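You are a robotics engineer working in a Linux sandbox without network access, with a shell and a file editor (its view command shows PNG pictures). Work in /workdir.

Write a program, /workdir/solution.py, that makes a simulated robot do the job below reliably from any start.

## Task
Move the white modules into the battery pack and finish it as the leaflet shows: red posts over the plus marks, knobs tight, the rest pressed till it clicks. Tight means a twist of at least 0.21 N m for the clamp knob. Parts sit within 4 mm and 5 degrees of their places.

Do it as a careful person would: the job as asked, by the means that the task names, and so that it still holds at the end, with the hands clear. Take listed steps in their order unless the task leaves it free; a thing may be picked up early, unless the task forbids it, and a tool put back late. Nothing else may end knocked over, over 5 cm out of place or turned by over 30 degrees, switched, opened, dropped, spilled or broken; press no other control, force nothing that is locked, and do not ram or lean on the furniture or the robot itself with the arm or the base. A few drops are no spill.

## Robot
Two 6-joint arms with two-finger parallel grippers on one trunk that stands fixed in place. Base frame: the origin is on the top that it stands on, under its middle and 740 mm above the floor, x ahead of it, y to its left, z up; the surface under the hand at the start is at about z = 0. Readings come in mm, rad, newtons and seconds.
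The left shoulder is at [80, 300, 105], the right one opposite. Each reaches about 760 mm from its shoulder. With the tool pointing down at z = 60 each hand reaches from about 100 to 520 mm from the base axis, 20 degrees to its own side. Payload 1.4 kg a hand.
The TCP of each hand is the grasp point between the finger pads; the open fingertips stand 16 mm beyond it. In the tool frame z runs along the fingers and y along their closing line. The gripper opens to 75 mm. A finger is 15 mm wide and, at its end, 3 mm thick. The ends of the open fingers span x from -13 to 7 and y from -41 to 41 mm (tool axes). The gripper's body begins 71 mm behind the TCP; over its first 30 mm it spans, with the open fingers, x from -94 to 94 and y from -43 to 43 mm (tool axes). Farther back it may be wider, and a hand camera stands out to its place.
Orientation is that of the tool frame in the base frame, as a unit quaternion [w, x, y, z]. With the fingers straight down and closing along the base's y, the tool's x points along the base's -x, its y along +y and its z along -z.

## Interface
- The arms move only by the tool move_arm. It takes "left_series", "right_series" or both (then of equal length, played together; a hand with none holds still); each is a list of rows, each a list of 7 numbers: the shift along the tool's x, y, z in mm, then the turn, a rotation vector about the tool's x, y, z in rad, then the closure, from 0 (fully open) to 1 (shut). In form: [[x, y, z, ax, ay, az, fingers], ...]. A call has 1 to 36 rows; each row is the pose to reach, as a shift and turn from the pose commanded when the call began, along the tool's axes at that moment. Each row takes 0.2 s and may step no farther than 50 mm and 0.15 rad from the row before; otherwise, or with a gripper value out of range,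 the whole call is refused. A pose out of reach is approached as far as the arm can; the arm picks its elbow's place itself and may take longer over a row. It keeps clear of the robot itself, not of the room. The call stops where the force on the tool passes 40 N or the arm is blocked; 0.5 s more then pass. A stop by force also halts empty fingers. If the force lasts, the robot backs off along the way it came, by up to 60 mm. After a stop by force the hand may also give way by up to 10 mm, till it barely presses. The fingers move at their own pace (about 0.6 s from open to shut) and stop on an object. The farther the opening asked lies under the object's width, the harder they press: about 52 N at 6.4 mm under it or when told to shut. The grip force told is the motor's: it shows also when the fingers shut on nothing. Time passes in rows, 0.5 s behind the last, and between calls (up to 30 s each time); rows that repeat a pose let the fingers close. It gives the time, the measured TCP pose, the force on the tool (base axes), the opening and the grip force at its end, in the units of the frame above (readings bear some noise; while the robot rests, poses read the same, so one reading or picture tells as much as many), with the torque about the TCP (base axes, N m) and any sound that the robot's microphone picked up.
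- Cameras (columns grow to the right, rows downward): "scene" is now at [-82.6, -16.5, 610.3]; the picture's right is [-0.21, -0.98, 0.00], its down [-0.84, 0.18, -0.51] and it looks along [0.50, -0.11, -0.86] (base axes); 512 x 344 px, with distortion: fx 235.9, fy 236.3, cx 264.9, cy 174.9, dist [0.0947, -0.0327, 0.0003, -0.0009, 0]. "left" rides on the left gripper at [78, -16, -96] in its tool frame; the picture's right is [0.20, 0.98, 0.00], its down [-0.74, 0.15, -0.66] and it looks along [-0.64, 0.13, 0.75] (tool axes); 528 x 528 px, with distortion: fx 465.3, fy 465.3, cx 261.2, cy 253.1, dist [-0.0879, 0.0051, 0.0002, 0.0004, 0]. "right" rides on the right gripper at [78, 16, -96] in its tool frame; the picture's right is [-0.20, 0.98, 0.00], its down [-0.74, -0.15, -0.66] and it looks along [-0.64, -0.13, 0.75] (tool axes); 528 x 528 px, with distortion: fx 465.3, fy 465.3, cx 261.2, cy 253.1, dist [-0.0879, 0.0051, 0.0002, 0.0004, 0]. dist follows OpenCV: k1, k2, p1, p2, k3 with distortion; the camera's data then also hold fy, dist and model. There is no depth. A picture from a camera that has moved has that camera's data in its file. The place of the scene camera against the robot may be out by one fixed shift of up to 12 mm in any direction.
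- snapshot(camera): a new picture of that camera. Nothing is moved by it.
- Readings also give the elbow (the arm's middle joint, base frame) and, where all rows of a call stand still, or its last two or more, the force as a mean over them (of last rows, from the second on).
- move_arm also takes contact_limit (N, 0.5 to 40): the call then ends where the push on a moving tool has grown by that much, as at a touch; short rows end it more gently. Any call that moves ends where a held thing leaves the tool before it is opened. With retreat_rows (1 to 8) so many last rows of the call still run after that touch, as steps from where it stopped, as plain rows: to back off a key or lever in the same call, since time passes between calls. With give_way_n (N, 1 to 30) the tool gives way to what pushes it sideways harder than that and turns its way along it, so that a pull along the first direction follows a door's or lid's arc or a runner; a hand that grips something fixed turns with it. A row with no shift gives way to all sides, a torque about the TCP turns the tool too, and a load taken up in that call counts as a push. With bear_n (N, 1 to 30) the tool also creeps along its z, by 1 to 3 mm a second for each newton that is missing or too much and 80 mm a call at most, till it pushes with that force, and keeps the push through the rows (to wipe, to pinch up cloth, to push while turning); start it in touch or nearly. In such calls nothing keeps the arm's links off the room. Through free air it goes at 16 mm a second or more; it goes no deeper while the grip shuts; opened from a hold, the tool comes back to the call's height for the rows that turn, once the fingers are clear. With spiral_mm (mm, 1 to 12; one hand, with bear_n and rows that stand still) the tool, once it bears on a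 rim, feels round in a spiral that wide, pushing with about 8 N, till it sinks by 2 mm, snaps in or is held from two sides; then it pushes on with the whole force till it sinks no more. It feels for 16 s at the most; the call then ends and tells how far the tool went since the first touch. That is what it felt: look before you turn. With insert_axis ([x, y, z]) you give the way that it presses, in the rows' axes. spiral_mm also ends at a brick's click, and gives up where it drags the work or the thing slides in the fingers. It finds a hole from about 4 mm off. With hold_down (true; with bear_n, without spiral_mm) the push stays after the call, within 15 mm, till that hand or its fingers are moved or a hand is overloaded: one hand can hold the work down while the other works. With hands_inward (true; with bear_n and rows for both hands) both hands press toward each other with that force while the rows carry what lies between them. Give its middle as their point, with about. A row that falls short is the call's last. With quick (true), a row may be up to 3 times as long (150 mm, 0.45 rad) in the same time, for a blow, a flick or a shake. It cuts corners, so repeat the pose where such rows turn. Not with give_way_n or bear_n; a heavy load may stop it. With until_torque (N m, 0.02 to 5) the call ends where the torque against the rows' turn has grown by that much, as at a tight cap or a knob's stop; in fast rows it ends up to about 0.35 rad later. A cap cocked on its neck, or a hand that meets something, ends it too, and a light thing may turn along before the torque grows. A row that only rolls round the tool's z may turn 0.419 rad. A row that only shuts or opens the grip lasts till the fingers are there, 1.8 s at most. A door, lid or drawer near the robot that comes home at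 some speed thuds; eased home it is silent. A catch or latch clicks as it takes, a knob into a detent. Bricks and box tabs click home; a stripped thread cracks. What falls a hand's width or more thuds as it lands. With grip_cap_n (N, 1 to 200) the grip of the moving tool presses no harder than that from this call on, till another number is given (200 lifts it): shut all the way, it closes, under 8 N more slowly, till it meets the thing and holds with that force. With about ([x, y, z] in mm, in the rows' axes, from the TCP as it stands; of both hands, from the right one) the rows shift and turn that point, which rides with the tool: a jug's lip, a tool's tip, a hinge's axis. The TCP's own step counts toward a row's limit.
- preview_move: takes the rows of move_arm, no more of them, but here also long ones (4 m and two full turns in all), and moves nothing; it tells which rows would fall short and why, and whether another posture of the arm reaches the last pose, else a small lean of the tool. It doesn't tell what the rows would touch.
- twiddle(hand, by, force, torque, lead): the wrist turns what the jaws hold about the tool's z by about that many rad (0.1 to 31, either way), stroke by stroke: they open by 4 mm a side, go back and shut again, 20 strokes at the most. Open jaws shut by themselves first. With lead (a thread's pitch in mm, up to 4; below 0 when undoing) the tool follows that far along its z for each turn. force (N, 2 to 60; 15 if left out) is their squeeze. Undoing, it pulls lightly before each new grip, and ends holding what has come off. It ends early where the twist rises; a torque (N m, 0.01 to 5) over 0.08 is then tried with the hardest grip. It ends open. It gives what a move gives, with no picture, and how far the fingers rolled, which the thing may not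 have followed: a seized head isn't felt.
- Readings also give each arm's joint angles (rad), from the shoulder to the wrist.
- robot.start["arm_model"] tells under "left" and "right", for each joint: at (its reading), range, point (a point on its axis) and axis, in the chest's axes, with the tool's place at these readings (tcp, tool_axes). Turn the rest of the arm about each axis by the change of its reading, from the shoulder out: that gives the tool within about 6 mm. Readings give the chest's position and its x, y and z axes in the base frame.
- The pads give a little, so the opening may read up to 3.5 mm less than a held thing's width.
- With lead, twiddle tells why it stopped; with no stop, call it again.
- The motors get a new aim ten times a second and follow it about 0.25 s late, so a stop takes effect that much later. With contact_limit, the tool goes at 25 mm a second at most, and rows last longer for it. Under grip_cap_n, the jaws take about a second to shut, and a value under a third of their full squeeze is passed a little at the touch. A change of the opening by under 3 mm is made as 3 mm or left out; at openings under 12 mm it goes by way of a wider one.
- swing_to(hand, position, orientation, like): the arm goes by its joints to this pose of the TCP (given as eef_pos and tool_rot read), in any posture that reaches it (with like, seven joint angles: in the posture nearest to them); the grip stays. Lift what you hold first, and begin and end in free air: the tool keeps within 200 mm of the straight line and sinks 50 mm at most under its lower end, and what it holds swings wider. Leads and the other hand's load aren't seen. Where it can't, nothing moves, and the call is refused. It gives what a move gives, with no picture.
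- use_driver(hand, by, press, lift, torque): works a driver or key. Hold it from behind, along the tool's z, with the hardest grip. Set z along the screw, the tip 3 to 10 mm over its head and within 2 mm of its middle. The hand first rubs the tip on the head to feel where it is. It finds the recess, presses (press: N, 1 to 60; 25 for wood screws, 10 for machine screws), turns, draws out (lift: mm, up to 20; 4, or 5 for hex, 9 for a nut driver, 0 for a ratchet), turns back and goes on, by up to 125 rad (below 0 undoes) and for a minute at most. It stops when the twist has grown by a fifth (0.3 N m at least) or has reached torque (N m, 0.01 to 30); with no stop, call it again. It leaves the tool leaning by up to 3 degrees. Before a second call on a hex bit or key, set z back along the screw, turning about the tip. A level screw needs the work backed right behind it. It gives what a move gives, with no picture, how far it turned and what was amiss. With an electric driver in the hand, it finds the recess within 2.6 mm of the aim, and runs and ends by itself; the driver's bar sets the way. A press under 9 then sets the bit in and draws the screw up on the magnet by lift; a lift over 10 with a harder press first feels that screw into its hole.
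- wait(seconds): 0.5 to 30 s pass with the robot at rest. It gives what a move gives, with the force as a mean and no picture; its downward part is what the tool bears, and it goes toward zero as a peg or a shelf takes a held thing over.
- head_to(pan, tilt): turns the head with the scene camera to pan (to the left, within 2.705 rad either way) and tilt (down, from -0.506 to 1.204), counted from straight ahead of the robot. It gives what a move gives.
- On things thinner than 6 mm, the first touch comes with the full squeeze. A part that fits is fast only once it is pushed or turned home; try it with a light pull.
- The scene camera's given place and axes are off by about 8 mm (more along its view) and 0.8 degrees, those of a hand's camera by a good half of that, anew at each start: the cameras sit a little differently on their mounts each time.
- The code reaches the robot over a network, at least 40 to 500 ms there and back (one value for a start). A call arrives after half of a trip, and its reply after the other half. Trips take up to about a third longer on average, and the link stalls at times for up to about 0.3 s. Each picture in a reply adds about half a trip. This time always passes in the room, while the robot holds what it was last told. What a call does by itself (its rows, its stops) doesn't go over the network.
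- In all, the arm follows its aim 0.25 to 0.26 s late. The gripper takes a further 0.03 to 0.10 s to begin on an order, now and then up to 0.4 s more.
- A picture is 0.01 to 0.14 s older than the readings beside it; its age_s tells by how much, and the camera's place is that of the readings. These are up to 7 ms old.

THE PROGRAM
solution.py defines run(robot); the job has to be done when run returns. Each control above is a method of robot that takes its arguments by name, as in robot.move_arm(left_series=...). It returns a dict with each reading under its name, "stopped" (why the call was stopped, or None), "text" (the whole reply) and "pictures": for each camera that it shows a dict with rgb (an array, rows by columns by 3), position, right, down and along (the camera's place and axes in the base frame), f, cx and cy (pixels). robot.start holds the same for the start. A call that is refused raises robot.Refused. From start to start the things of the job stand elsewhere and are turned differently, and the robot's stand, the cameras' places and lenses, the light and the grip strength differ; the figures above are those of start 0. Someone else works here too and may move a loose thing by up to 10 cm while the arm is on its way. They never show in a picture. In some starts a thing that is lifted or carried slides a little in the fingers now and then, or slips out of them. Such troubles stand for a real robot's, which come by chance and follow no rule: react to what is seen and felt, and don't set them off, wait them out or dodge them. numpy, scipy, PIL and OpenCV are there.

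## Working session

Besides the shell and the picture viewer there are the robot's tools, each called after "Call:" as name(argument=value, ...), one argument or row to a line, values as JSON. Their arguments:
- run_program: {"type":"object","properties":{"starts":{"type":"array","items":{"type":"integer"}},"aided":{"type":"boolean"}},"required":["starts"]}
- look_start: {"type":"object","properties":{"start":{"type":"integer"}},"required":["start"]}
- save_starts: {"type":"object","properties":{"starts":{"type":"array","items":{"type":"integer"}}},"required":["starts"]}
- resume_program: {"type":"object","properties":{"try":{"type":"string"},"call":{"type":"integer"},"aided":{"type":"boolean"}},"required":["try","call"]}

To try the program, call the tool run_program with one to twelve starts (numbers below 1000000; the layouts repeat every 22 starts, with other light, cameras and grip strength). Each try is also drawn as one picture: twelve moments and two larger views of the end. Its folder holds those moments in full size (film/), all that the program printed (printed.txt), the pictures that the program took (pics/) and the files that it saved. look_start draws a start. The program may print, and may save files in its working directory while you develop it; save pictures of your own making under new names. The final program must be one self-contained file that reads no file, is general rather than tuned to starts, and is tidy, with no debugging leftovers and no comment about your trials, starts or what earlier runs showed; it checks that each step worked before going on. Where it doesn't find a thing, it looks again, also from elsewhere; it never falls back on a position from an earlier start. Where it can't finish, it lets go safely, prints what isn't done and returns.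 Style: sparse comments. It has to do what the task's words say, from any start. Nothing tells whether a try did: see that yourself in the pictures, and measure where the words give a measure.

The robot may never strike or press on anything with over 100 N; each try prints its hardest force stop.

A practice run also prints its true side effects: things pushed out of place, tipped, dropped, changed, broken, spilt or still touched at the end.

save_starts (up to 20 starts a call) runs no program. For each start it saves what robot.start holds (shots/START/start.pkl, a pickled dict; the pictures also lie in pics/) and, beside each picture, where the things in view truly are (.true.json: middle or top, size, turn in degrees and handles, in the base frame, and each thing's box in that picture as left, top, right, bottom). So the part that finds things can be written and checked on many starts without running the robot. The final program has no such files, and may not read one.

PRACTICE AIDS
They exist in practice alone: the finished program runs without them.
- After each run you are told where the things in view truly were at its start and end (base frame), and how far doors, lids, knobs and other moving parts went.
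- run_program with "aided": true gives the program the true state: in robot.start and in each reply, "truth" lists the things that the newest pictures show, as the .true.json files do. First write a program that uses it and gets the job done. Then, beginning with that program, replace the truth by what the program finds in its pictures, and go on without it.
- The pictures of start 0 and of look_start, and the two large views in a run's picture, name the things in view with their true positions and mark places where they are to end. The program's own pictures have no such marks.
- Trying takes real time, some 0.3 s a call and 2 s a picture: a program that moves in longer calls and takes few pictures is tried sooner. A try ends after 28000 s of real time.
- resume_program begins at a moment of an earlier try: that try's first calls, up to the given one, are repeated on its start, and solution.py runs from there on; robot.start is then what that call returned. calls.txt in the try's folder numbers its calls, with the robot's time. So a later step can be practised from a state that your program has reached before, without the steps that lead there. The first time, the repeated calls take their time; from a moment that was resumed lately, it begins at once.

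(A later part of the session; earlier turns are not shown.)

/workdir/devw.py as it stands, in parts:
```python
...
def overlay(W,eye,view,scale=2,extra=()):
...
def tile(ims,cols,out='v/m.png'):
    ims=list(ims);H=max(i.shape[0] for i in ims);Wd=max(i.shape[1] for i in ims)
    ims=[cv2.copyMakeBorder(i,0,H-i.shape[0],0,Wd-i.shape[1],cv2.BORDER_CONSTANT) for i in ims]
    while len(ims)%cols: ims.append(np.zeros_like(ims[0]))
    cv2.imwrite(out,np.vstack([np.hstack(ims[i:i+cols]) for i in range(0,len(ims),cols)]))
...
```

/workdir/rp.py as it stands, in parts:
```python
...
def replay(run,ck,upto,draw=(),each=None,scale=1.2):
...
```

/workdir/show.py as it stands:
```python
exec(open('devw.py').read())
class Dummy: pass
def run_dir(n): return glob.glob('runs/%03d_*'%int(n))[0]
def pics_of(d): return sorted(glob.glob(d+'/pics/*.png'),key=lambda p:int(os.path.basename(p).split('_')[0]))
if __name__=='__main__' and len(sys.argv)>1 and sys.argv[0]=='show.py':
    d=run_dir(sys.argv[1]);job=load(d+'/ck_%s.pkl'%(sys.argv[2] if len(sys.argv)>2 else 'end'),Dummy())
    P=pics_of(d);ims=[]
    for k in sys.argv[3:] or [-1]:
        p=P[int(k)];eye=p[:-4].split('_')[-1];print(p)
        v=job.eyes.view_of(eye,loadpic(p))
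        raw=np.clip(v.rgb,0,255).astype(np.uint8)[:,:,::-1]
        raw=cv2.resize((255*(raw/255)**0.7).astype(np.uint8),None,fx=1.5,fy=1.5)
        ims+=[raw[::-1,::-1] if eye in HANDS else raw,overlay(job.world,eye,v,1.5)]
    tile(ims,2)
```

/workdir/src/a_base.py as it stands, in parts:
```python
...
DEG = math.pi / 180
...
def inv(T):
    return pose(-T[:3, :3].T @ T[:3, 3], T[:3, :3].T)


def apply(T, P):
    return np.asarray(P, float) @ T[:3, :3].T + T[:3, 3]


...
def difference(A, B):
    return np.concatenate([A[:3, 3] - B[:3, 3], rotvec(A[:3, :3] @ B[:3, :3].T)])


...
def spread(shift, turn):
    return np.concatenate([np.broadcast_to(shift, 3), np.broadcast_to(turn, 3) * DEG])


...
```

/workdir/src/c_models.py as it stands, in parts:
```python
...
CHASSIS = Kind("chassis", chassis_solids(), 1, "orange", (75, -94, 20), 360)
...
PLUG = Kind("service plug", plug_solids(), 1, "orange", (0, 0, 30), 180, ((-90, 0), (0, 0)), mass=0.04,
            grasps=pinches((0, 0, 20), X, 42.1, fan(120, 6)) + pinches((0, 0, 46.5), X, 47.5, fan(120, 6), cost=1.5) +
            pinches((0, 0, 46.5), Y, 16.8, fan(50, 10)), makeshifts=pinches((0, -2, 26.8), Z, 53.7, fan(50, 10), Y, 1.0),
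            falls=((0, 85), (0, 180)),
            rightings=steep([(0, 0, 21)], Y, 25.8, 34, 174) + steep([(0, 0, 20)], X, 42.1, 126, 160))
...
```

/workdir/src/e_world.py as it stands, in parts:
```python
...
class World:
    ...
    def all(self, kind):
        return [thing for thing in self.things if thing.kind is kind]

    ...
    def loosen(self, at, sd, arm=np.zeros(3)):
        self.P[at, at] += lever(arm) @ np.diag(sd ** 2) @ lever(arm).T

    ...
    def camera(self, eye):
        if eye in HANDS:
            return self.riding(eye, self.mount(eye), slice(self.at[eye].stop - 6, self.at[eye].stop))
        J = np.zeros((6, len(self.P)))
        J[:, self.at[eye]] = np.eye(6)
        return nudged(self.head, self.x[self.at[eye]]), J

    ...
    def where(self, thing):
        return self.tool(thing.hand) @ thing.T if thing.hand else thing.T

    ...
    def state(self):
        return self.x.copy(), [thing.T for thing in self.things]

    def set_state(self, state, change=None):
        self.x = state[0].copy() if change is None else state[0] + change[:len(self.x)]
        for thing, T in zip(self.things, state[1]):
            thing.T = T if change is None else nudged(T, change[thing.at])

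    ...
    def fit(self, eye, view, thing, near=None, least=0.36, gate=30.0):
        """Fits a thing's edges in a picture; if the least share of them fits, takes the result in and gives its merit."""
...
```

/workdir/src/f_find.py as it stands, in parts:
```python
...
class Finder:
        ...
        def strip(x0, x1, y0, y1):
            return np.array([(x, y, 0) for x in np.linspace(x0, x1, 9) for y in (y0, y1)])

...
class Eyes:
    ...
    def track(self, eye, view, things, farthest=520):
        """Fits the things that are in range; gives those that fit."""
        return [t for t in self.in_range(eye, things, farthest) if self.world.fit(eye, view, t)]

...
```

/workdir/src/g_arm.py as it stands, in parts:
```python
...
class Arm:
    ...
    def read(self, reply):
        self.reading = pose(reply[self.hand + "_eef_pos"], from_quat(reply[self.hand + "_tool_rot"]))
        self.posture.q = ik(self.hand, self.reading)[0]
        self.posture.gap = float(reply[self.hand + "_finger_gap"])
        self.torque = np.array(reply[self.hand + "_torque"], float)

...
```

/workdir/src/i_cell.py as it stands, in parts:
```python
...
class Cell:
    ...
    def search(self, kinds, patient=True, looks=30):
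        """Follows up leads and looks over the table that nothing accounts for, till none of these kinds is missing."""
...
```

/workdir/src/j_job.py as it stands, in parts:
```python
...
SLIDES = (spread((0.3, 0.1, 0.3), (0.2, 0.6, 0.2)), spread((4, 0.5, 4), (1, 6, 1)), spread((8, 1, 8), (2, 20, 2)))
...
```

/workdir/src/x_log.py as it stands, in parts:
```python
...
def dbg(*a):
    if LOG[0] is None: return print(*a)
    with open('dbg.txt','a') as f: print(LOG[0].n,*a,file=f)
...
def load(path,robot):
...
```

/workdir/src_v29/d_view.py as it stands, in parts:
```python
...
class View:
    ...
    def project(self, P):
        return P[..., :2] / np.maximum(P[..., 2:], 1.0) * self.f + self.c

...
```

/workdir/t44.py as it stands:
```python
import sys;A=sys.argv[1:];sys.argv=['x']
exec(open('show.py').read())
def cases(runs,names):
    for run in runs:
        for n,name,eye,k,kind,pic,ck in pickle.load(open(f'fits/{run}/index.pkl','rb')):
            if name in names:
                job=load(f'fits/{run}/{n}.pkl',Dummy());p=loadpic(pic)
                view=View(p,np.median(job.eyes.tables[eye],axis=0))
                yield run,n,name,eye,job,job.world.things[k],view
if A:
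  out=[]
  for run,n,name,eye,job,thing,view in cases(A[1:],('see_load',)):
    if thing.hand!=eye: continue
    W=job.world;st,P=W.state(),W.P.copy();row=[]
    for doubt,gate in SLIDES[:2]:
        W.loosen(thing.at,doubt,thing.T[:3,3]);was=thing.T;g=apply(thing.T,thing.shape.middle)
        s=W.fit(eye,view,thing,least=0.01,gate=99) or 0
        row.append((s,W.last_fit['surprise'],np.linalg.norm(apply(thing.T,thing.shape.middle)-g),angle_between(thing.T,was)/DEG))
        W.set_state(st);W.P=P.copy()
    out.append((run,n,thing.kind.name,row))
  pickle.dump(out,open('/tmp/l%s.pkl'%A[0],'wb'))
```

View /workdir/v/m.png

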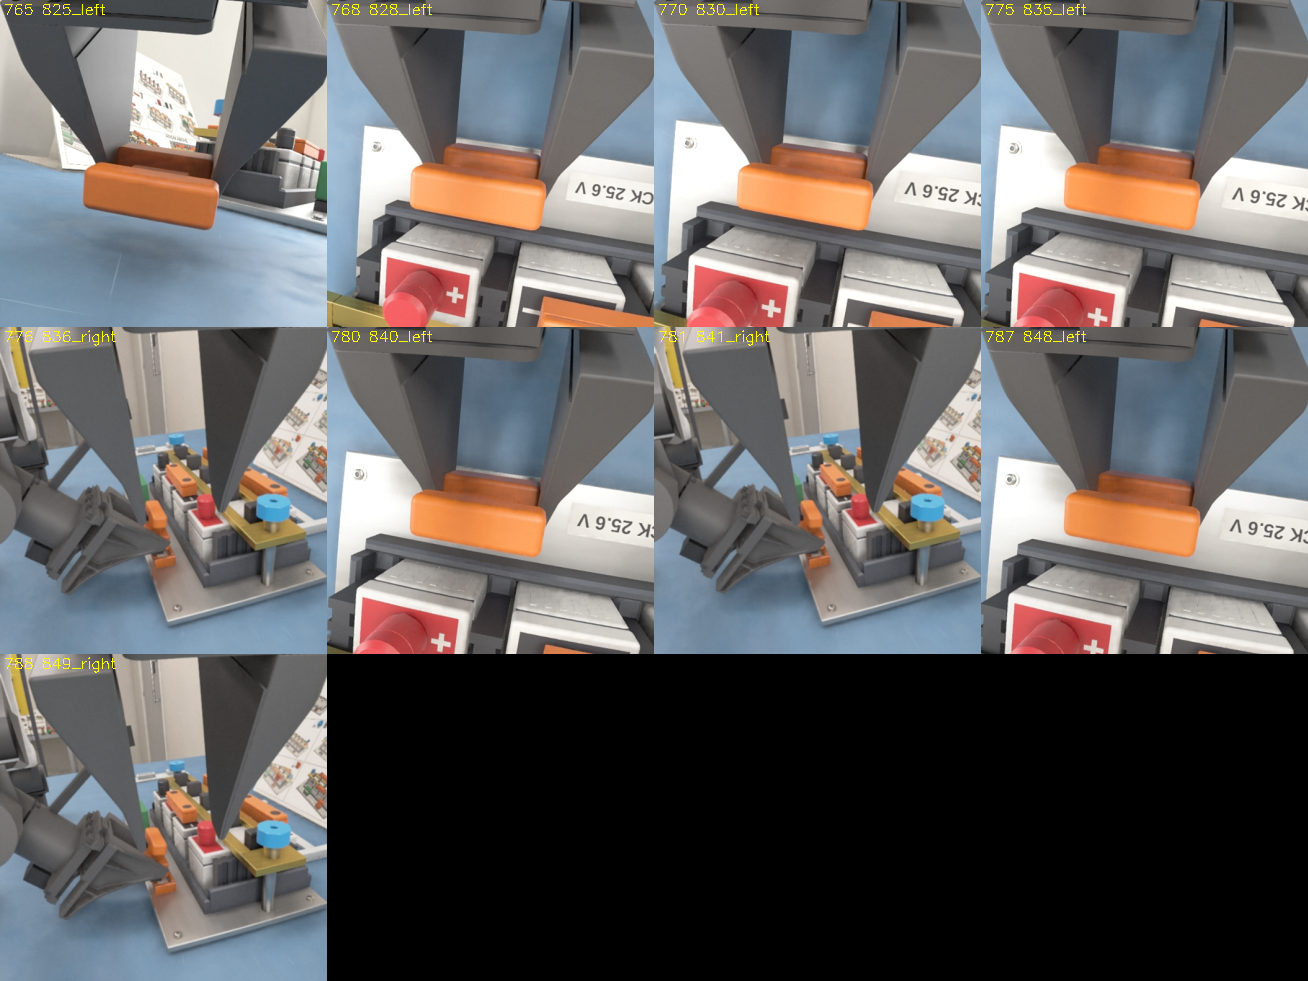

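```bash
cd /workdir && export OMP_NUM_THREADS=1 && cat > t51.py <<'EOF'
# t51.py RUN ck upto kind calls... : zoomed overlays round a thing, replaying with the run's own code unless NEW is set
import sys,os;B=sys.argv[1:];sys.argv=['x']
exec(open('rp.py').read())
run,ck,upto,kind=B[0],int(B[1]),int(B[2]),globals()[B[3]];draw=[int(a) for a in B[4:]];ims=[]
def each(n,job,R):
    if R.last[0]==n and n in draw:
        W=job.world;t=job.held or W.all(kind)[0];eye=R.last[1];v=R.view
        P=apply(inv(W.camera(eye)[0])@W.where(t),t.shape.middle-(0,0,8));s=5.5*P[2]/300*(45/ (t.shape.radius+8))
        im=overlay(W,eye,v,s);c=(np.array([v.w,v.h])-v.project(P))*s
        im=cv2.getRectSubPix(im,(420,520),tuple(map(float,c)));cv2.putText(im,str(n),(3,14),0,0.5,(0,255,255),1);ims.append(im)
replay(run,ck,upto,(),each);tile(ims,3)
EOF
python t51.py 032_start20 765 830 PLUG 770 776 781 801 824 825 | tail -3
```

```text
825 helper [0.0 -0.3 0.5 | -0.1 -0.1 -0.0]
828 over [-0.1 3.5 11.8 | -0.0 0.1 -0.0] down [-0.2 8.5 5.7 | 1.2 -0.3 0.4] []
830 press 8 [263.4  -26.77  44.03] []
```

View /workdir/v/m.png

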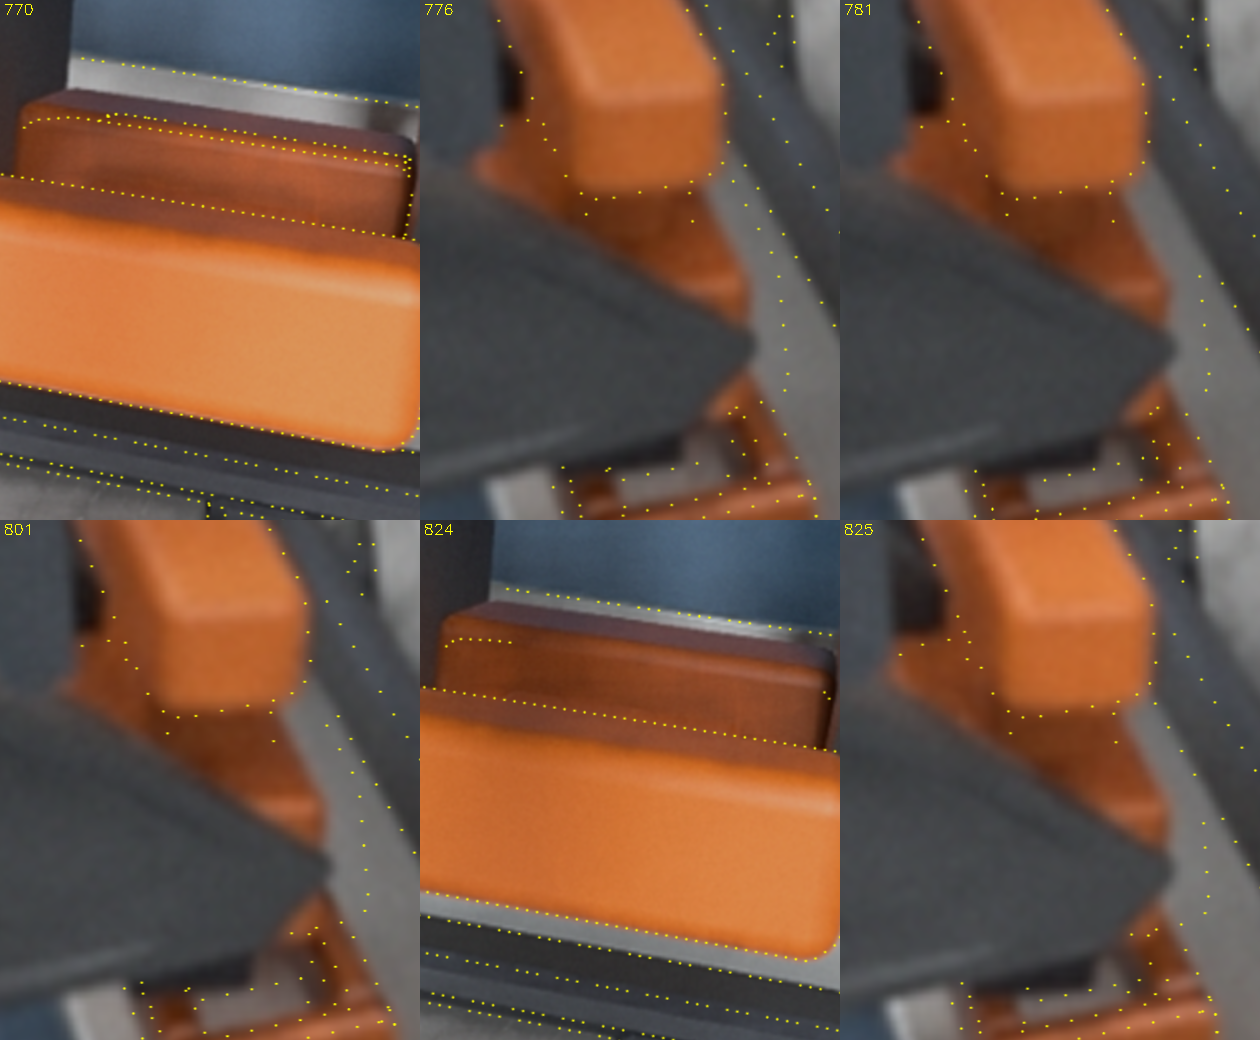

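```bash
cd /workdir && export OMP_NUM_THREADS=1 && python t51.py 032_start44 873 930 PLUG 877 884 885 893 917 918 | tail -1; python - <<'EOF'
import json,glob
for f in sorted(glob.glob('/workdir/shots/*/pics/*.true.json')):
    d=json.load(open(f))
    for t in d['things']:
        if 'plug' in t['name'] and 'stand' not in t['name'] or 'monitor' in t['name']: print(f.split('/')[3],t['name'][-4:],t['tilt'],t['foot_top_z'],end='; ')
EOF
```

```text
930 over [0.9 1.8 12.1 | -0.0 -0.1 0.0] down [0.9 3.1 10.2 | -0.3 0.5 0.0] []
10 itor 90 [0.0, 22.0]; 10 itor 90 [0.0, 22.0]; 10 itor 90 [0.0, 22.0]; 
```

View /workdir/v/m.png

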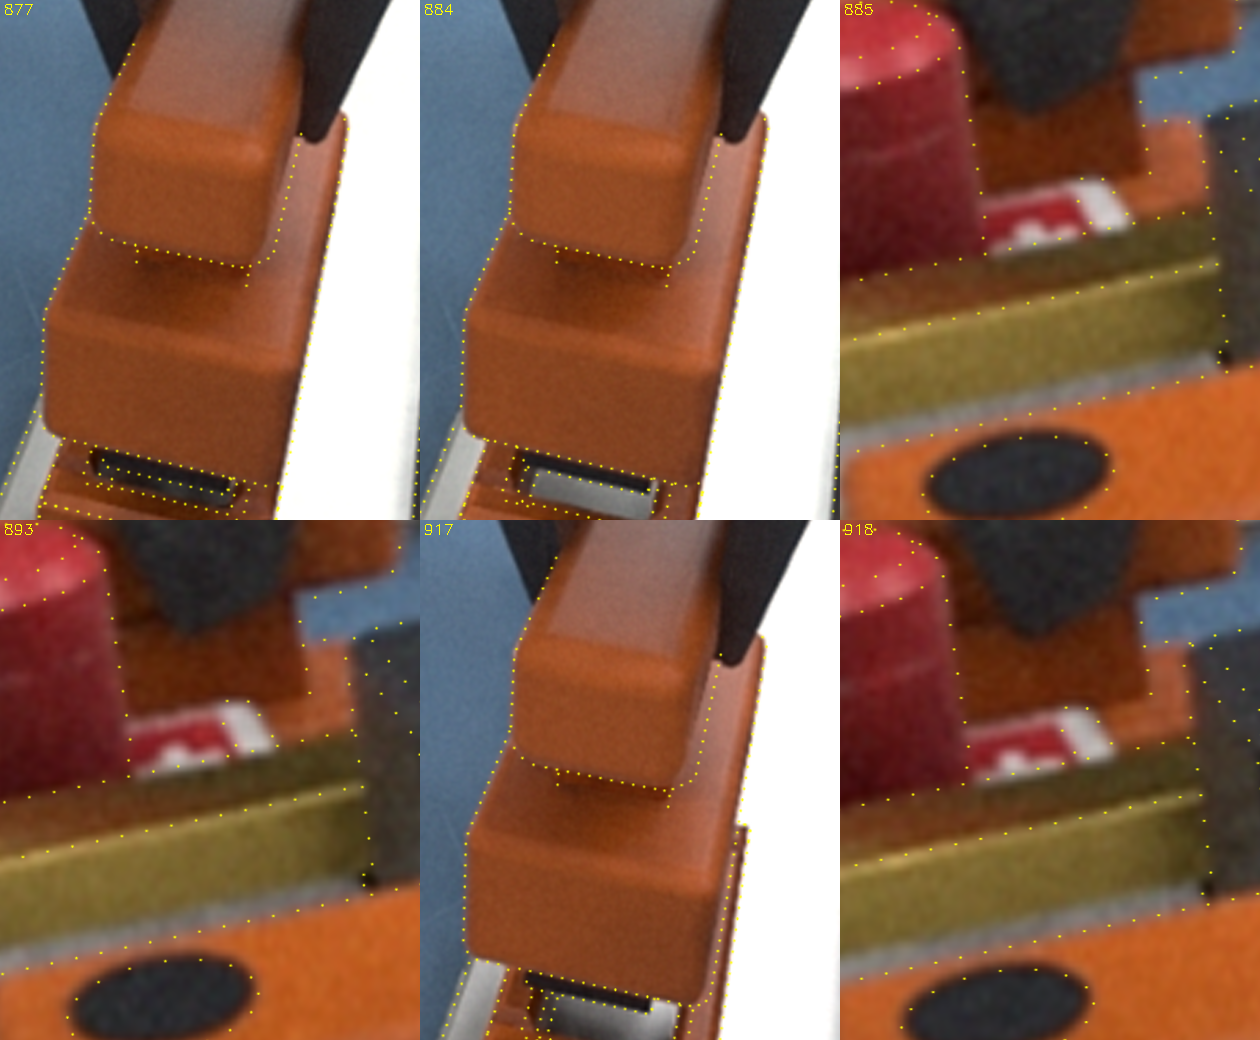

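```bash
cd /workdir && cat > t52.py <<'EOF'
import re,glob,sys
for f in sorted(glob.glob('runs/0%s*/dbg.txt'%sys.argv[1])):
    cur=None
    for l in open(f):
        if re.search(r' put (%s) \['%sys.argv[2],l): cur=f.split('/')[1]+' '+l.split()[0]+' '+l.split()[3][:4]+' lean '+l.split('lean')[1].split()[0]+':'
        elif cur and ' over ' in l: cur+=' (%s)'%' '.join(l.split('down [')[1].split()[:3])
        elif cur and ' press ' in l: cur+=' %sN:%s'%(l.split()[2],l.split(']')[0].split()[-1])+('*' if 'snap' in l else '')
        elif cur and 'TROUBLE' in l: cur+=' '+l.split('TROUBLE')[1].strip()[-20:]
        elif cur and '---' in l: print(cur[:330]);cur=None
EOF
python t52.py '[23][25-9]' 'service plug|cell monitor'
```

```text
029_start22 703 moni lean 1: now the measured one
029_start22 805 moni lean 6: (0.2 -0.0 1.2) 8N:54.2 12N:53.1*
029_start24 758 moni lean 0: (-0.9 -0.5 0.9) 8N:61.6 12N:60.7*
029_start24 806 plug lean 41: right arm is held up
029_start3 728 moni lean 51: (1.5 -0.1 -3.1) 8N:47.3 12N:46.8 16N:45.7*
029_start36 728 moni lean 1: (0.4 -0.3 1.4) 8N:62.3 12N:61.9 16N:60.3*
029_start36 778 plug lean 47: right arm is held up
029_start36 783 plug lean 47: right arm is held up
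029_start36 805 plug lean 48: right arm is held up
029_start36 810 plug lean 48: right arm is held up
029_start36 833 plug lean 48: right arm is held up
029_start36 838 plug lean 48: right arm is held up
029_start36 860 plug lean 48: right arm is held up
032_start20 718 moni lean 57: (-0.3 1.2 2.3) 8N:53. 12N:51.4 16N:50.*
032_start21 690 moni lean 12: (-0.6 -0.6 0.8) 8N:54.3 12N:53.1*
032_start21 748 plug lean 55: (-0.5 0.4 5.5) 8N:75.7 12N:74.9 16N:75.2 20N:75.4 24N:75.4 28N:75.1 not sit in its place
032_start21 785 plug lean 1: (1.1 -0.8 -0.2) 8N:66.2 12N:65. 16N:64.1 20N:62.4 24N:59.8 28N:59.4
032_start44 829 moni lean 1: (-0.9 0.5 0.6) 8N:63.8 12N:63.6 16N:62.8*
032_start44 873 plug lean 20: (-0.6 0.0 7.0) (-0.0 -0.1 7.6) (-0.0 0.2 7.6) (-1.8 0.8 8.5) (2.0 -0.5 8.4) (-0.1 1.6 8.5) (0.5 0.5 8.3) (0.9 3.1 10.2) (-5.3 1.0 10.3) (4.2 0.6 10.2)  plug does not go in
```

```bash
cd /workdir && grep -h "put service plug \[" runs/0[012]*/dbg.txt | wc -l; python t52.py '[012][0-9]' 'service plug' | grep -v "held up" | cut -c1-250; for r in 029_start3 029_start24; do awk '/put service plug \[/{p=1} p' runs/$r/dbg.txt | grep -v KEYS| tail -12 | cut -c1-120; done; grep -A3 -E "^ *(79[4-9]|80[0-1]) " runs/032_start21/calls.txt | head -12 | cut -c1-250
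```

```text
11
776 put service plug [ 75. -94.  12.] lean 41 [247.7 -15.7  11.9]
779 load 4.0 0.60 2.3 [-1.8 0.4 2.7 | -0.8 -4.5 -0.8]
784 over [-0.9 0.0 12.2 | 0.2 0.0 0.1] down [0.2 1.6 3.4 | 0.7 -0.6 0.1] []
785 press 8 [240.  -15.2  45.7] []
786 press 12 [239.4 -15.3  43.2] []
787 press 16 [239.6 -14.7  38.6] ['snap']
814 load 0.3 0.46 3.1 [-0.1 -0.2 -0.5 | 0.2 -0.8 0.0]
817 over [-0.6 0.2 4.4 | -0.5 0.7 0.1] down [-1.3 -0.2 -3.0 | 0.2 0.4 -0.1] []
820 ---
820 costs [0.0]
822 pick service plug left lean 0 gap 37 [159.6  -1.3   0. ] 
830 at grasp [-0.4 -0.4 1.4 | 0.5 0.3 0.0] gap 15.1 16.8
832 ---
832 put service plug [ 75. -94.  12.] lean 1 [263.4 205.7  11.9]
838 over [-0.3 0.2 12.6 | 0.2 -0.0 -0.0] down [-0.1 -1.6 3.5 | -0.5 -0.2 -0.0] []
839 press 8 [263.1 205.7  73. ] []
840 press 12 [262.9 205.4  69.4] []
841 press 16 [262.7 205.7  64.9] ['snap']
794 1721.5 s move_arm
795 1722.9 s move_arm
796 1724.1 s move_arm
797 1725.3 s move_arm
798 1726.5 s move_arm
799 1727.8 s move_arm
800 1729.0 s move_arm
801 1731.6 s move_arm
802 1732.6 s move_arm
803 1735.2 s move_arm
804 1735.3 s snapshot
```

```bash
cd /workdir && export OMP_NUM_THREADS=1 && python rp.py 032_start21 785 812 | cut -c1-200; python t51.py 032_start21 785 816 PLUG 789 791 804 807 815 | tail -1
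```

```text
785 put service plug [ 75. -94.  12.] lean 1 [251.85 186.06  11.58]
785 snapshot
786 left 8 tool [251.43 186.93  96.73] z [ -0.14   0.14 -10.  ] F [0.4, -0.3, -0.1] gap 15.2 q [-38.61  -3.34 114.07  69.85   0.04  53.5 ]
787 snapshot
788 left 6 tool [251.56 186.65  82.65] z [ -0.17   0.14 -10.  ] F [-1.6, 1.1, -1.6] gap 15.2 q [-38.63  -2.66 116.62  66.75   0.14  53.32]
789 snapshot
790 left 6 tool [251.82 185.32  81.31] z [ -0.15   0.16 -10.  ] F [1.4, -0.3, 0.2] gap 15.2 q [-38.94  -2.45 116.74  66.41   0.03  53.33]
791 left 6 tool [250.35 186.54  79.72] z [ -0.2   0.2 -10. ] F [0.4, -1.2, -0.4] gap 15.2 q [-38.95  -2.46 117.16  66.33  -0.01  53.16]
792 left 6 tool [252.28 185.29  81.15] z [ -0.15   0.15 -10.  ] F [0.5, -0.5, -1.1] gap 15.2 q [-38.86  -2.35 116.69  66.36   0.03  53.24]
793 left 6 tool [252.43 186.13  81.11] z [ -0.11   0.18 -10.  ] F [-0.5, -0.6, -1.1] gap 15.2 q [-38.89  -2.51 116.88  66.19  -0.19  53.22]
794 over [0.2 1.2 12.6 | 0.2 -0.1 0.1] down [1.1 -0.8 -0.2 | -0.1 -0.2 -0.1] []
794 left 6 tool [250.7  185.59  68.3 ] z [ -0.16   0.18 -10.  ] F [0.8, 1.0, 7.4] gap 15.2 q [-39.16  -1.93 119.29  63.35   0.14  53.11]
795 press 8 [251.12 186.2   66.21] []
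795 left 4 tool [251.09 186.62  66.32] z [ -0.18   0.22 -10.  ] F [-0.1, -0.4, 11.0] gap 15.2 q [-39.    -1.59 119.49  63.04   0.11  53.11]
796 press 12 [250.9  186.33  65.01] []
796 left 3 tool [250.87 186.73  65.12] z [ -0.18   0.23 -10.  ] F [0.5, -0.7, 15.9] gap 15.2 q [-39.    -1.5  119.69  62.76   0.23  53.11]
797 press 16 [250.78 186.55  64.11] []
797 left 3 tool [250.76 186.95  64.22] z [ -0.18   0.25 -10.  ] F [1.0, 0.3, 19.4] gap 15.2 q [-39.05  -1.44 119.86  62.53   0.23  53.06]
798 press 20 [250.08 187.37  62.43] []
798 left 3 tool [250.04 187.8   62.54] z [-0.2   0.29 -9.99] F [0.6, -1.2, 25.1] gap 15.2 q [-39.11  -1.3  120.18  62.3    0.2   53.08]
799 press 24 [248.89 188.51  59.77] []
799 left 3 tool [248.76 188.97  59.89] z [-0.31  0.37 -9.99] F [0.7, -1.2, 27.4] gap 15.2 q [-39.05  -0.75 120.38  62.26   0.35  53.06]
800 press 28 [248.66 188.68  59.39] []
800 left 3 tool [248.93 185.81  58.63] z [-0.35  0.25 -9.99] F [-0.2, -0.7, 32.1] gap 15.2 q [-39.13  -0.71 120.45  62.14   0.35  53.07]
801 left 10 tool [251.17 185.65  64.02] z [ -0.17   0.2  -10.  ] F [-1.0, 0.2, 2.6] gap 15.2 q [-39.12  -1.54 119.93  62.52  -0.11  53.07]
802 left 1 tool [251.36 185.95  64.02] z [ -0.17   0.2  -10.  ] F [0.9, -0.5, 1.2] gap 37.2 q [-39.04  -1.55 119.94  62.52  -0.11  53.15]
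803 left 10 tool [252.44 185.5  106.9 ] z [ -0.15   0.18 -10.  ] F [-0.2, 0.1, 0.3] gap 37.2 q [-38.79  -2.99 111.44  72.35  -0.1   53.32]
804 snapshot
805 left 21 tool [250.5  186.74 105.73] z [ -0.03   0.04 -10.  ] F [-0.8, -0.6, -0.3] gap 0.0 q [-24.97  -0.81 109.6   71.06  -0.2  -26.8 ]
806 snapshot
807 left 6 tool [252.27 186.55  86.88] z [ -0.    -0.02 -10.  ] F [0.6, 0.1, 0.0] gap 0.0 q [-24.7   -0.2  113.26  66.38   0.11 -26.3 ]
808 left 5 tool [252.39 186.15  84.76] z [  0.    -0.01 -10.  ] F [1.8, 0.2, 12.0] gap 0.0 q [-24.85  -0.03 113.58  65.84  -0.04 -26.45]
809 press 8 [252.7  186.64  84.37] []
809 left 4 tool [252.33 186.61  84.44] z [ -0.03  -0.04 -10.  ] F [1.0, -0.3, 13.4] gap 0.0 q [-24.61   0.04 113.62  65.78   0.11 -26.33]
810 press 12 [251.93 185.53  83.73] []
810 left 3 tool [251.57 185.48  83.8 ] z [ -0.04  -0.08 -10.  ] F [0.1, -0.1, 15.1] gap 0.0 q [-24.73   0.   113.82  65.52   0.32 -26.45]
811 press 16 [251.89 180.26  80.57] ['snap']
811 left 3 tool [253.34 180.38  80.26] z [-0.05 -0.32 -9.99] F [-0.4, 0.0, 18.3] gap 0.0 q [-24.81   0.38 114.27  64.35   1.81 -26.54]
812 left 7 tool [253.13 180.26  81.56] z [-0.07 -0.38 -9.99] F [-0.5, 1.0, 1.1] gap 0.0 q [-24.61   0.25 114.13  64.58   2.17 -26.46]
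811 press 16 [251.89 180.26  80.57] ['snap']
```

```bash
cd /workdir && export OMP_NUM_THREADS=1 && grep snapshot runs/032_start21/calls.txt | awk '$1>=775{printf "%s ",$1}'; python t51.py 032_start21 775 785 PLUG 782 785 | tail -1; cp v/m.png v/a.png;  python t51.py 032_start21 785 816 PLUG 789 804 806 815 816| tail -1; python -c "
import cv2,numpy as np
a=cv2.imread('v/a.png');b=cv2.imread('v/m.png');print(a.shape,b.shape)
t=[a[:,:420],a[:,420:840]]+[b[y:y+520,x:x+420] for y in range(0,b.shape[0],520) for x in (0,420,840)]
t=[i for i in t if i.any()][:6]
while len(t)<6:t.append(0*t[0])
cv2.imwrite('v/m.png',np.vstack([np.hstack(t[:3]),np.hstack(t[3:])]))"
```

```text
775 777 779 781 785 787 789 804 806 814 785 put service plug [ 75. -94.  12.] lean 1 [251.85 186.06  11.58]
811 press 16 [251.89 180.26  80.57] ['snap']
(520, 1260, 3) (520, 1260, 3)
```

View /workdir/v/m.png

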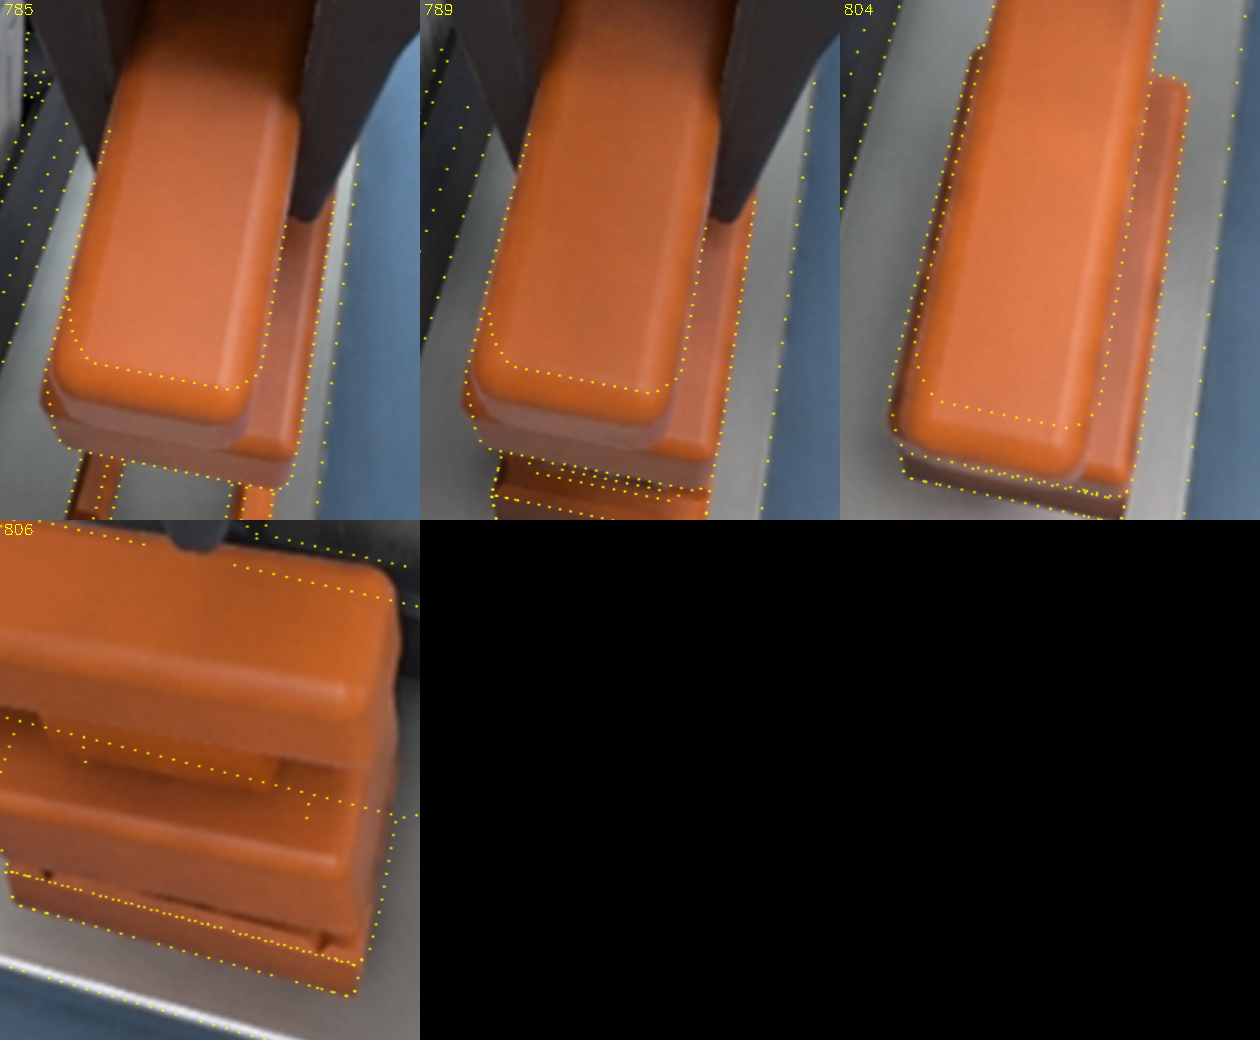

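```bash
cd /workdir && export OMP_NUM_THREADS=1 && cat > t53.py <<'EOF'
import sys;B=sys.argv[1:];sys.argv=['x']
exec(open('t44.py').read())
for run,n,name,eye,job,thing,view in cases(B,('see_target','check','take_hold','see_load')):
    if thing.kind is not PLUG: continue
    W=job.world;st,P=W.state(),W.P.copy();row=[]
    if thing.hand and thing.hand!=eye:
        job.eyes.track(eye,view,[t for t in W.things if t.kind is CHASSIS or t.kind.mass and not t.loose]);st,P=W.state(),W.P.copy()
    for k,doubt in enumerate(SLIDES if thing.hand else [spread((1,1,0.3),(0.3,0.3,1)),spread((3,3,2),(6,6,3)),spread((3,3,2),(6,6,3))]):
        mid=thing.T[:3,:3]@thing.shape.middle
        W.loosen(thing.at,doubt,thing.T[:3,3] if thing.hand else -mid);was=W.where(thing)
        s=W.fit(eye,view,thing,least=0.01,gate=99) or 0
        d=difference(inv(was)@W.where(thing),np.eye(4))
        row.append('%2d (%3.0f %3.0f %3.0f)'%(100*s,*d[3:]/DEG))
        W.set_state(st);W.P=P.copy()
    print(run[-2:],n,name[-6:],'H' if thing.hand and thing.hand!=eye else ' ',' '.join(row),'tilt %.0f'%(math.acos(W.where(thing)[2,2])/DEG),flush=True)
EOF
(python t53.py 032_start20 029_start3 > /tmp/a.txt & python t53.py 032_start21 029_start24 > /tmp/b.txt; wait); cat /tmp/a.txt /tmp/b.txt
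```

```text
20 736 target   74 (  0   1   0) 75 (  0   0   0) 75 (  0   1   0) tilt 91
20 738 target   72 (  0  -0   0) 72 (  0  -0   0) 72 (  0  -0   0) tilt 91
20 740 e_hold   68 ( -0   0  -0) 68 ( -0   0  -0) 68 ( -0   0  -0) tilt 91
20 744 e_load   75 ( -0  -0   0) 76 ( -0  -1   0) 76 ( -0  -1   0) tilt 91
20 747 e_load   74 (  0  -0  -0) 73 (  0  -0  -0) 73 (  0  -0  -0) tilt 90
20 749 e_load   70 (  0  -0   0) 69 (  0  -0   0) 69 (  0  -0   0) tilt 90
20 756 target   39 ( -0   0  -0) 68 (-10   0  -0) 67 (-10   0  -0) tilt 90
20 758 target   34 ( -1  -0   0) 70 (-10   0   0) 70 (-10   0   0) tilt 90
20 760 e_hold   56 ( -2  -0   0) 57 ( -2  -0   0) 57 ( -2  -0   0) tilt 93
20 765 e_load   59 ( -0  -0  -0) 61 ( -1  -1  -0) 62 ( -1  -2  -1) tilt 94
20 768 e_load   60 (  1  -0  -0) 48 ( -1  -2  -0) 53 (  1  -1  -0) tilt 1
20 770 e_load   61 (  1   0   0) 62 (  1  -0  -0) 64 (  3   1   0) tilt 0
20 775 e_load   50 (  1  -0   0) 51 (  2   0   0) 52 (  2   0   0) tilt 0
20 776 e_load H 44 (  0  -0  -0) 66 ( -7  -0  -0) 66 ( -8  -0  -0) tilt 0
20 780 e_load   51 (  1   0   0) 52 (  0  -0   0) 49 ( -1  -1  -0) tilt 0
20 781 e_load H 49 ( -0  -0  -0) 65 ( -9  -0  -0) 65 ( -9  -0  -1) tilt 1
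20 787 e_load   53 (  0   0   0) 52 (  0   0   0) 53 ( -0  -0   0) tilt 1
20 788 e_load H 42 ( -0  -0  -0) 64 ( -8  -0  -0) 65 ( -8  -0  -0) tilt 0
20 792 e_load   53 (  0   0   0) 52 ( -0   0   0) 54 (  0   0   0) tilt 0
20 793 e_load H 46 (  0  -0  -0) 63 ( -9  -0  -0) 65 ( -9  -0  -1) tilt 0
20 800 e_load   54 (  0   0   0) 53 (  0   0   0) 54 (  0  -0   0) tilt 0
20 801 e_load H 44 (  0  -0  -0) 62 ( -8  -0  -0) 63 ( -9  -0  -1) tilt 0
20 805 e_load   54 ( -0   0   0) 54 ( -0   0   0) 54 ( -0   0   0) tilt 0
20 806 e_load H 41 ( -0  -0  -0) 63 ( -9  -0  -0) 64 ( -9  -0  -1) tilt 1
20 813 e_load   54 (  0   0   0) 52 ( -0   0   0) 53 (  0   0   0) tilt 0
20 814 e_load H 43 ( -0  -0  -0) 63 ( -9  -0  -1) 65 ( -9  -0  -1) tilt 0
20 819 e_load   55 (  0   0   0) 52 ( -0   0   0) 54 ( -0   0   0) tilt 0
20 820 e_load H 28 ( -0  -0  -0) 61 ( -8  -0  -0) 60 ( -9  -0   0) tilt 0
20 824 e_load   67 ( -0   0   0) 67 ( -0   0   0) 67 ( -0  -0  -0) tilt 0
20 825 e_load H 46 ( -0  -0  -0) 67 ( -9  -0  -0) 67 ( -9  -1  -1) tilt 1
t3 747 target   58 ( -1   0  -0) 64 ( -3   0  -1) 64 ( -3   0  -1) tilt 99
t3 749 target   66 ( -0   0  -0) 67 ( -1   0  -0) 67 ( -1   0  -0) tilt 100
t3 751 e_hold   67 ( -0  -0  -0) 67 ( -0  -0  -0) 67 ( -0  -0  -0) tilt 100
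t3 757 e_load   73 ( -0  -0   0) 73 ( -0  -0   0) 73 ( -0  -0   0) tilt 100
t3 760 e_load   71 ( -0  -0  -0) 72 ( -0  -0  -0) 73 ( -0  -0  -0) tilt 90
t3 762 e_load   70 (  0  -0  -0) 70 ( -0  -0  -0) 70 (  0  -0  -0) tilt 90
t3 768 target   62 (  1   0   0) 65 (  1   0   1) 65 (  1   0   1) tilt 90
t3 770 target   55 ( -0  -0   0) 57 ( -0  -0   1) 57 ( -0  -0   1) tilt 89
t3 772 e_hold   49 ( -0   0  -0) 50 ( -0   0  -0) 50 ( -0   0  -0) tilt 89
t3 776 e_load   42 (  1   0  -0) 63 ( -1  -2   0) 61 ( -1   2   0) tilt 90
t3 779 e_load   15 (  1  -0   0) 64 ( -4  -1   0) 65 ( -1  -1   0) tilt 0
t3 781 e_load   56 (  0  -0   0) 63 (  3   0   0) 63 (  3   0   0) tilt 1
21 704 target   74 (  0   0   0) 74 (  0   0   1) 74 (  0   0   1) tilt 100
21 706 target   64 ( -0  -0  -0) 64 ( -0  -0  -0) 64 ( -0  -0  -0) tilt 100
21 708 e_hold   34 ( -0  -0  -0) 35 ( -0  -0  -0) 31 ( -1  -3  -1) tilt 100
21 720 target   59 ( -1  -1   0) 64 ( -1  -1   0) 65 ( -1  -1   0) tilt 98
21 722 target   75 ( -0   0   0) 76 ( -0   0   0) 76 ( -0   0   0) tilt 99
21 724 e_hold   50 ( -0  -0  -0) 51 ( -1  -0  -0) 50 ( -1  -0  -0) tilt 99
21 728 e_load   33 ( -0   0  -1) 38 ( -0  -1  -1) 38 ( -0  -1  -1) tilt 100
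21 731 e_load   54 (  0  -0  -0) 54 (  0  -1  -0) 54 (  0  -1  -0) tilt 90
21 733 e_load   55 (  0  -0   0) 55 ( -0  -0   0) 55 ( -0  -1   0) tilt 90
21 740 target   65 ( -1   1  -0) 69 ( -2   1  -0) 69 ( -2   1  -0) tilt 90
21 742 target   55 ( -0   0   0) 57 ( -1   0   0) 56 ( -1   0   0) tilt 91
21 744 e_hold   62 ( -0  -0   0) 65 ( -0  -0   0) 65 ( -0  -0   0) tilt 91
21 748 e_load   70 ( -0   0  -0) 71 ( -1   0  -0) 71 ( -1   0  -0) tilt 92
21 751 e_load   23 (  0   0   0) 75 (  1   0   0) 75 (  1   0   0) tilt 1
21 753 e_load   72 ( -0  -0  -0) 72 ( -0  -0  -0) 73 ( -0  -0  -0) tilt 0
21 771 check    1 (  0   0   0) 13 ( -0  -1   1) 13 (  1   1   0) tilt 0
21 773 check   23 ( -1 -13   5) 42 (  0 -17   3) 58 (  1 -20   0) tilt 0
21 775 check   36 ( -2  -7   6) 55 (  1 -19   2) 65 (  1 -20   0) tilt 0
21 777 target   58 ( -0   1  -4) 61 (  5   4  -4) 69 (  5  -6  -4) tilt 12
21 779 target   47 ( -0   0  -1) 50 (  1  -7  -1) 57 (  0  -7  -1) tilt 11
21 781 e_hold   40 (  0  -0  -1) 61 (  5  -8  -1) 43 (  4  -8  -1) tilt 11
21 785 e_load   55 (  1  -1   0) 57 (  1  -1   1) 57 (  1  -1   1) tilt 11
21 787 e_load   56 (  0  -0   0) 57 (  0  -1   0) 57 (  0  -1   0) tilt 0
21 789 e_load   62 ( -0  -0   0) 62 ( -0  -0   0) 62 ( -0  -0   0) tilt 0
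21 804 check   53 ( -0  -1   0) 71 ( -1  -7  -0) 61 ( -1  -1   0) tilt 0
21 814 check   69 (  0   0  -0) 68 ( -1  -0  -0) 67 ( -1  -0  -0) tilt 0
24 774 target   58 ( -2   0  -0) 62 ( -3   0  -1) 62 ( -4   0  -0) tilt 97
24 776 target   55 ( -0   0  -0) 56 ( -1   0  -1) 55 ( -1   0  -1) tilt 98
24 778 e_hold   55 ( -0  -0  -0) 55 ( -0  -0  -0) 55 ( -0  -0  -0) tilt 99
24 781 e_load   65 ( -0  -0  -0) 66 ( -0  -0  -0) 66 ( -0  -0  -0) tilt 99
24 783 e_load   65 ( -0  -0   0) 65 ( -0  -0   0) 65 ( -0  -0   0) tilt 90
24 785 e_load   56 (  0   0  -0) 55 (  0   0  -0) 55 (  0   0  -0) tilt 90
24 796 target   60 (  0   0   0) 63 (  0   1   0) 63 (  0   0   0) tilt 90
24 798 target   48 (  0   0   0) 48 (  0   0   0) 48 ( -0   0   0) tilt 90
24 800 e_hold   46 (  0  -0  -0) 48 (  0  -0  -0) 48 (  0  -0  -0) tilt 90
24 806 e_load   59 (  1   0  -0) 62 ( -0   1  -0) 62 ( -0   1  -0) tilt 89
24 814 e_load   45 ( -1   0   0) 63 (  0   1   0) 62 ( -0   2   0) tilt 1
24 816 e_load   48 ( -0   0   0) 52 (  1   1   0) 52 ( -1   2   0) tilt 0
24 825 target   52 ( -0  -0   0) 55 ( -0   1   0) 59 ( -0  -6   1) tilt 0
24 827 target   51 ( -0  -0   0) 54 ( -0  -8   1) 54 ( -0  -8   1) tilt 0
24 829 e_hold   43 ( -0   0   0) 47 ( -1   1   0) 46 ( -1  -0   0) tilt 1
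24 832 e_load   57 ( -1  -0  -0) 60 ( -0  -1  -0) 52 ( -1  -9  -0) tilt 0
24 834 e_load   68 (  0   0   0) 69 (  1   0  -0) 69 (  1   0  -0) tilt 0
24 836 e_load   63 (  0  -0  -0) 64 (  0  -0  -0) 64 (  0  -1  -0) tilt 0
24 845 check   61 ( -0  -0   0) 67 (  0   1  -0) 67 (  0   1  -0) tilt 0
```

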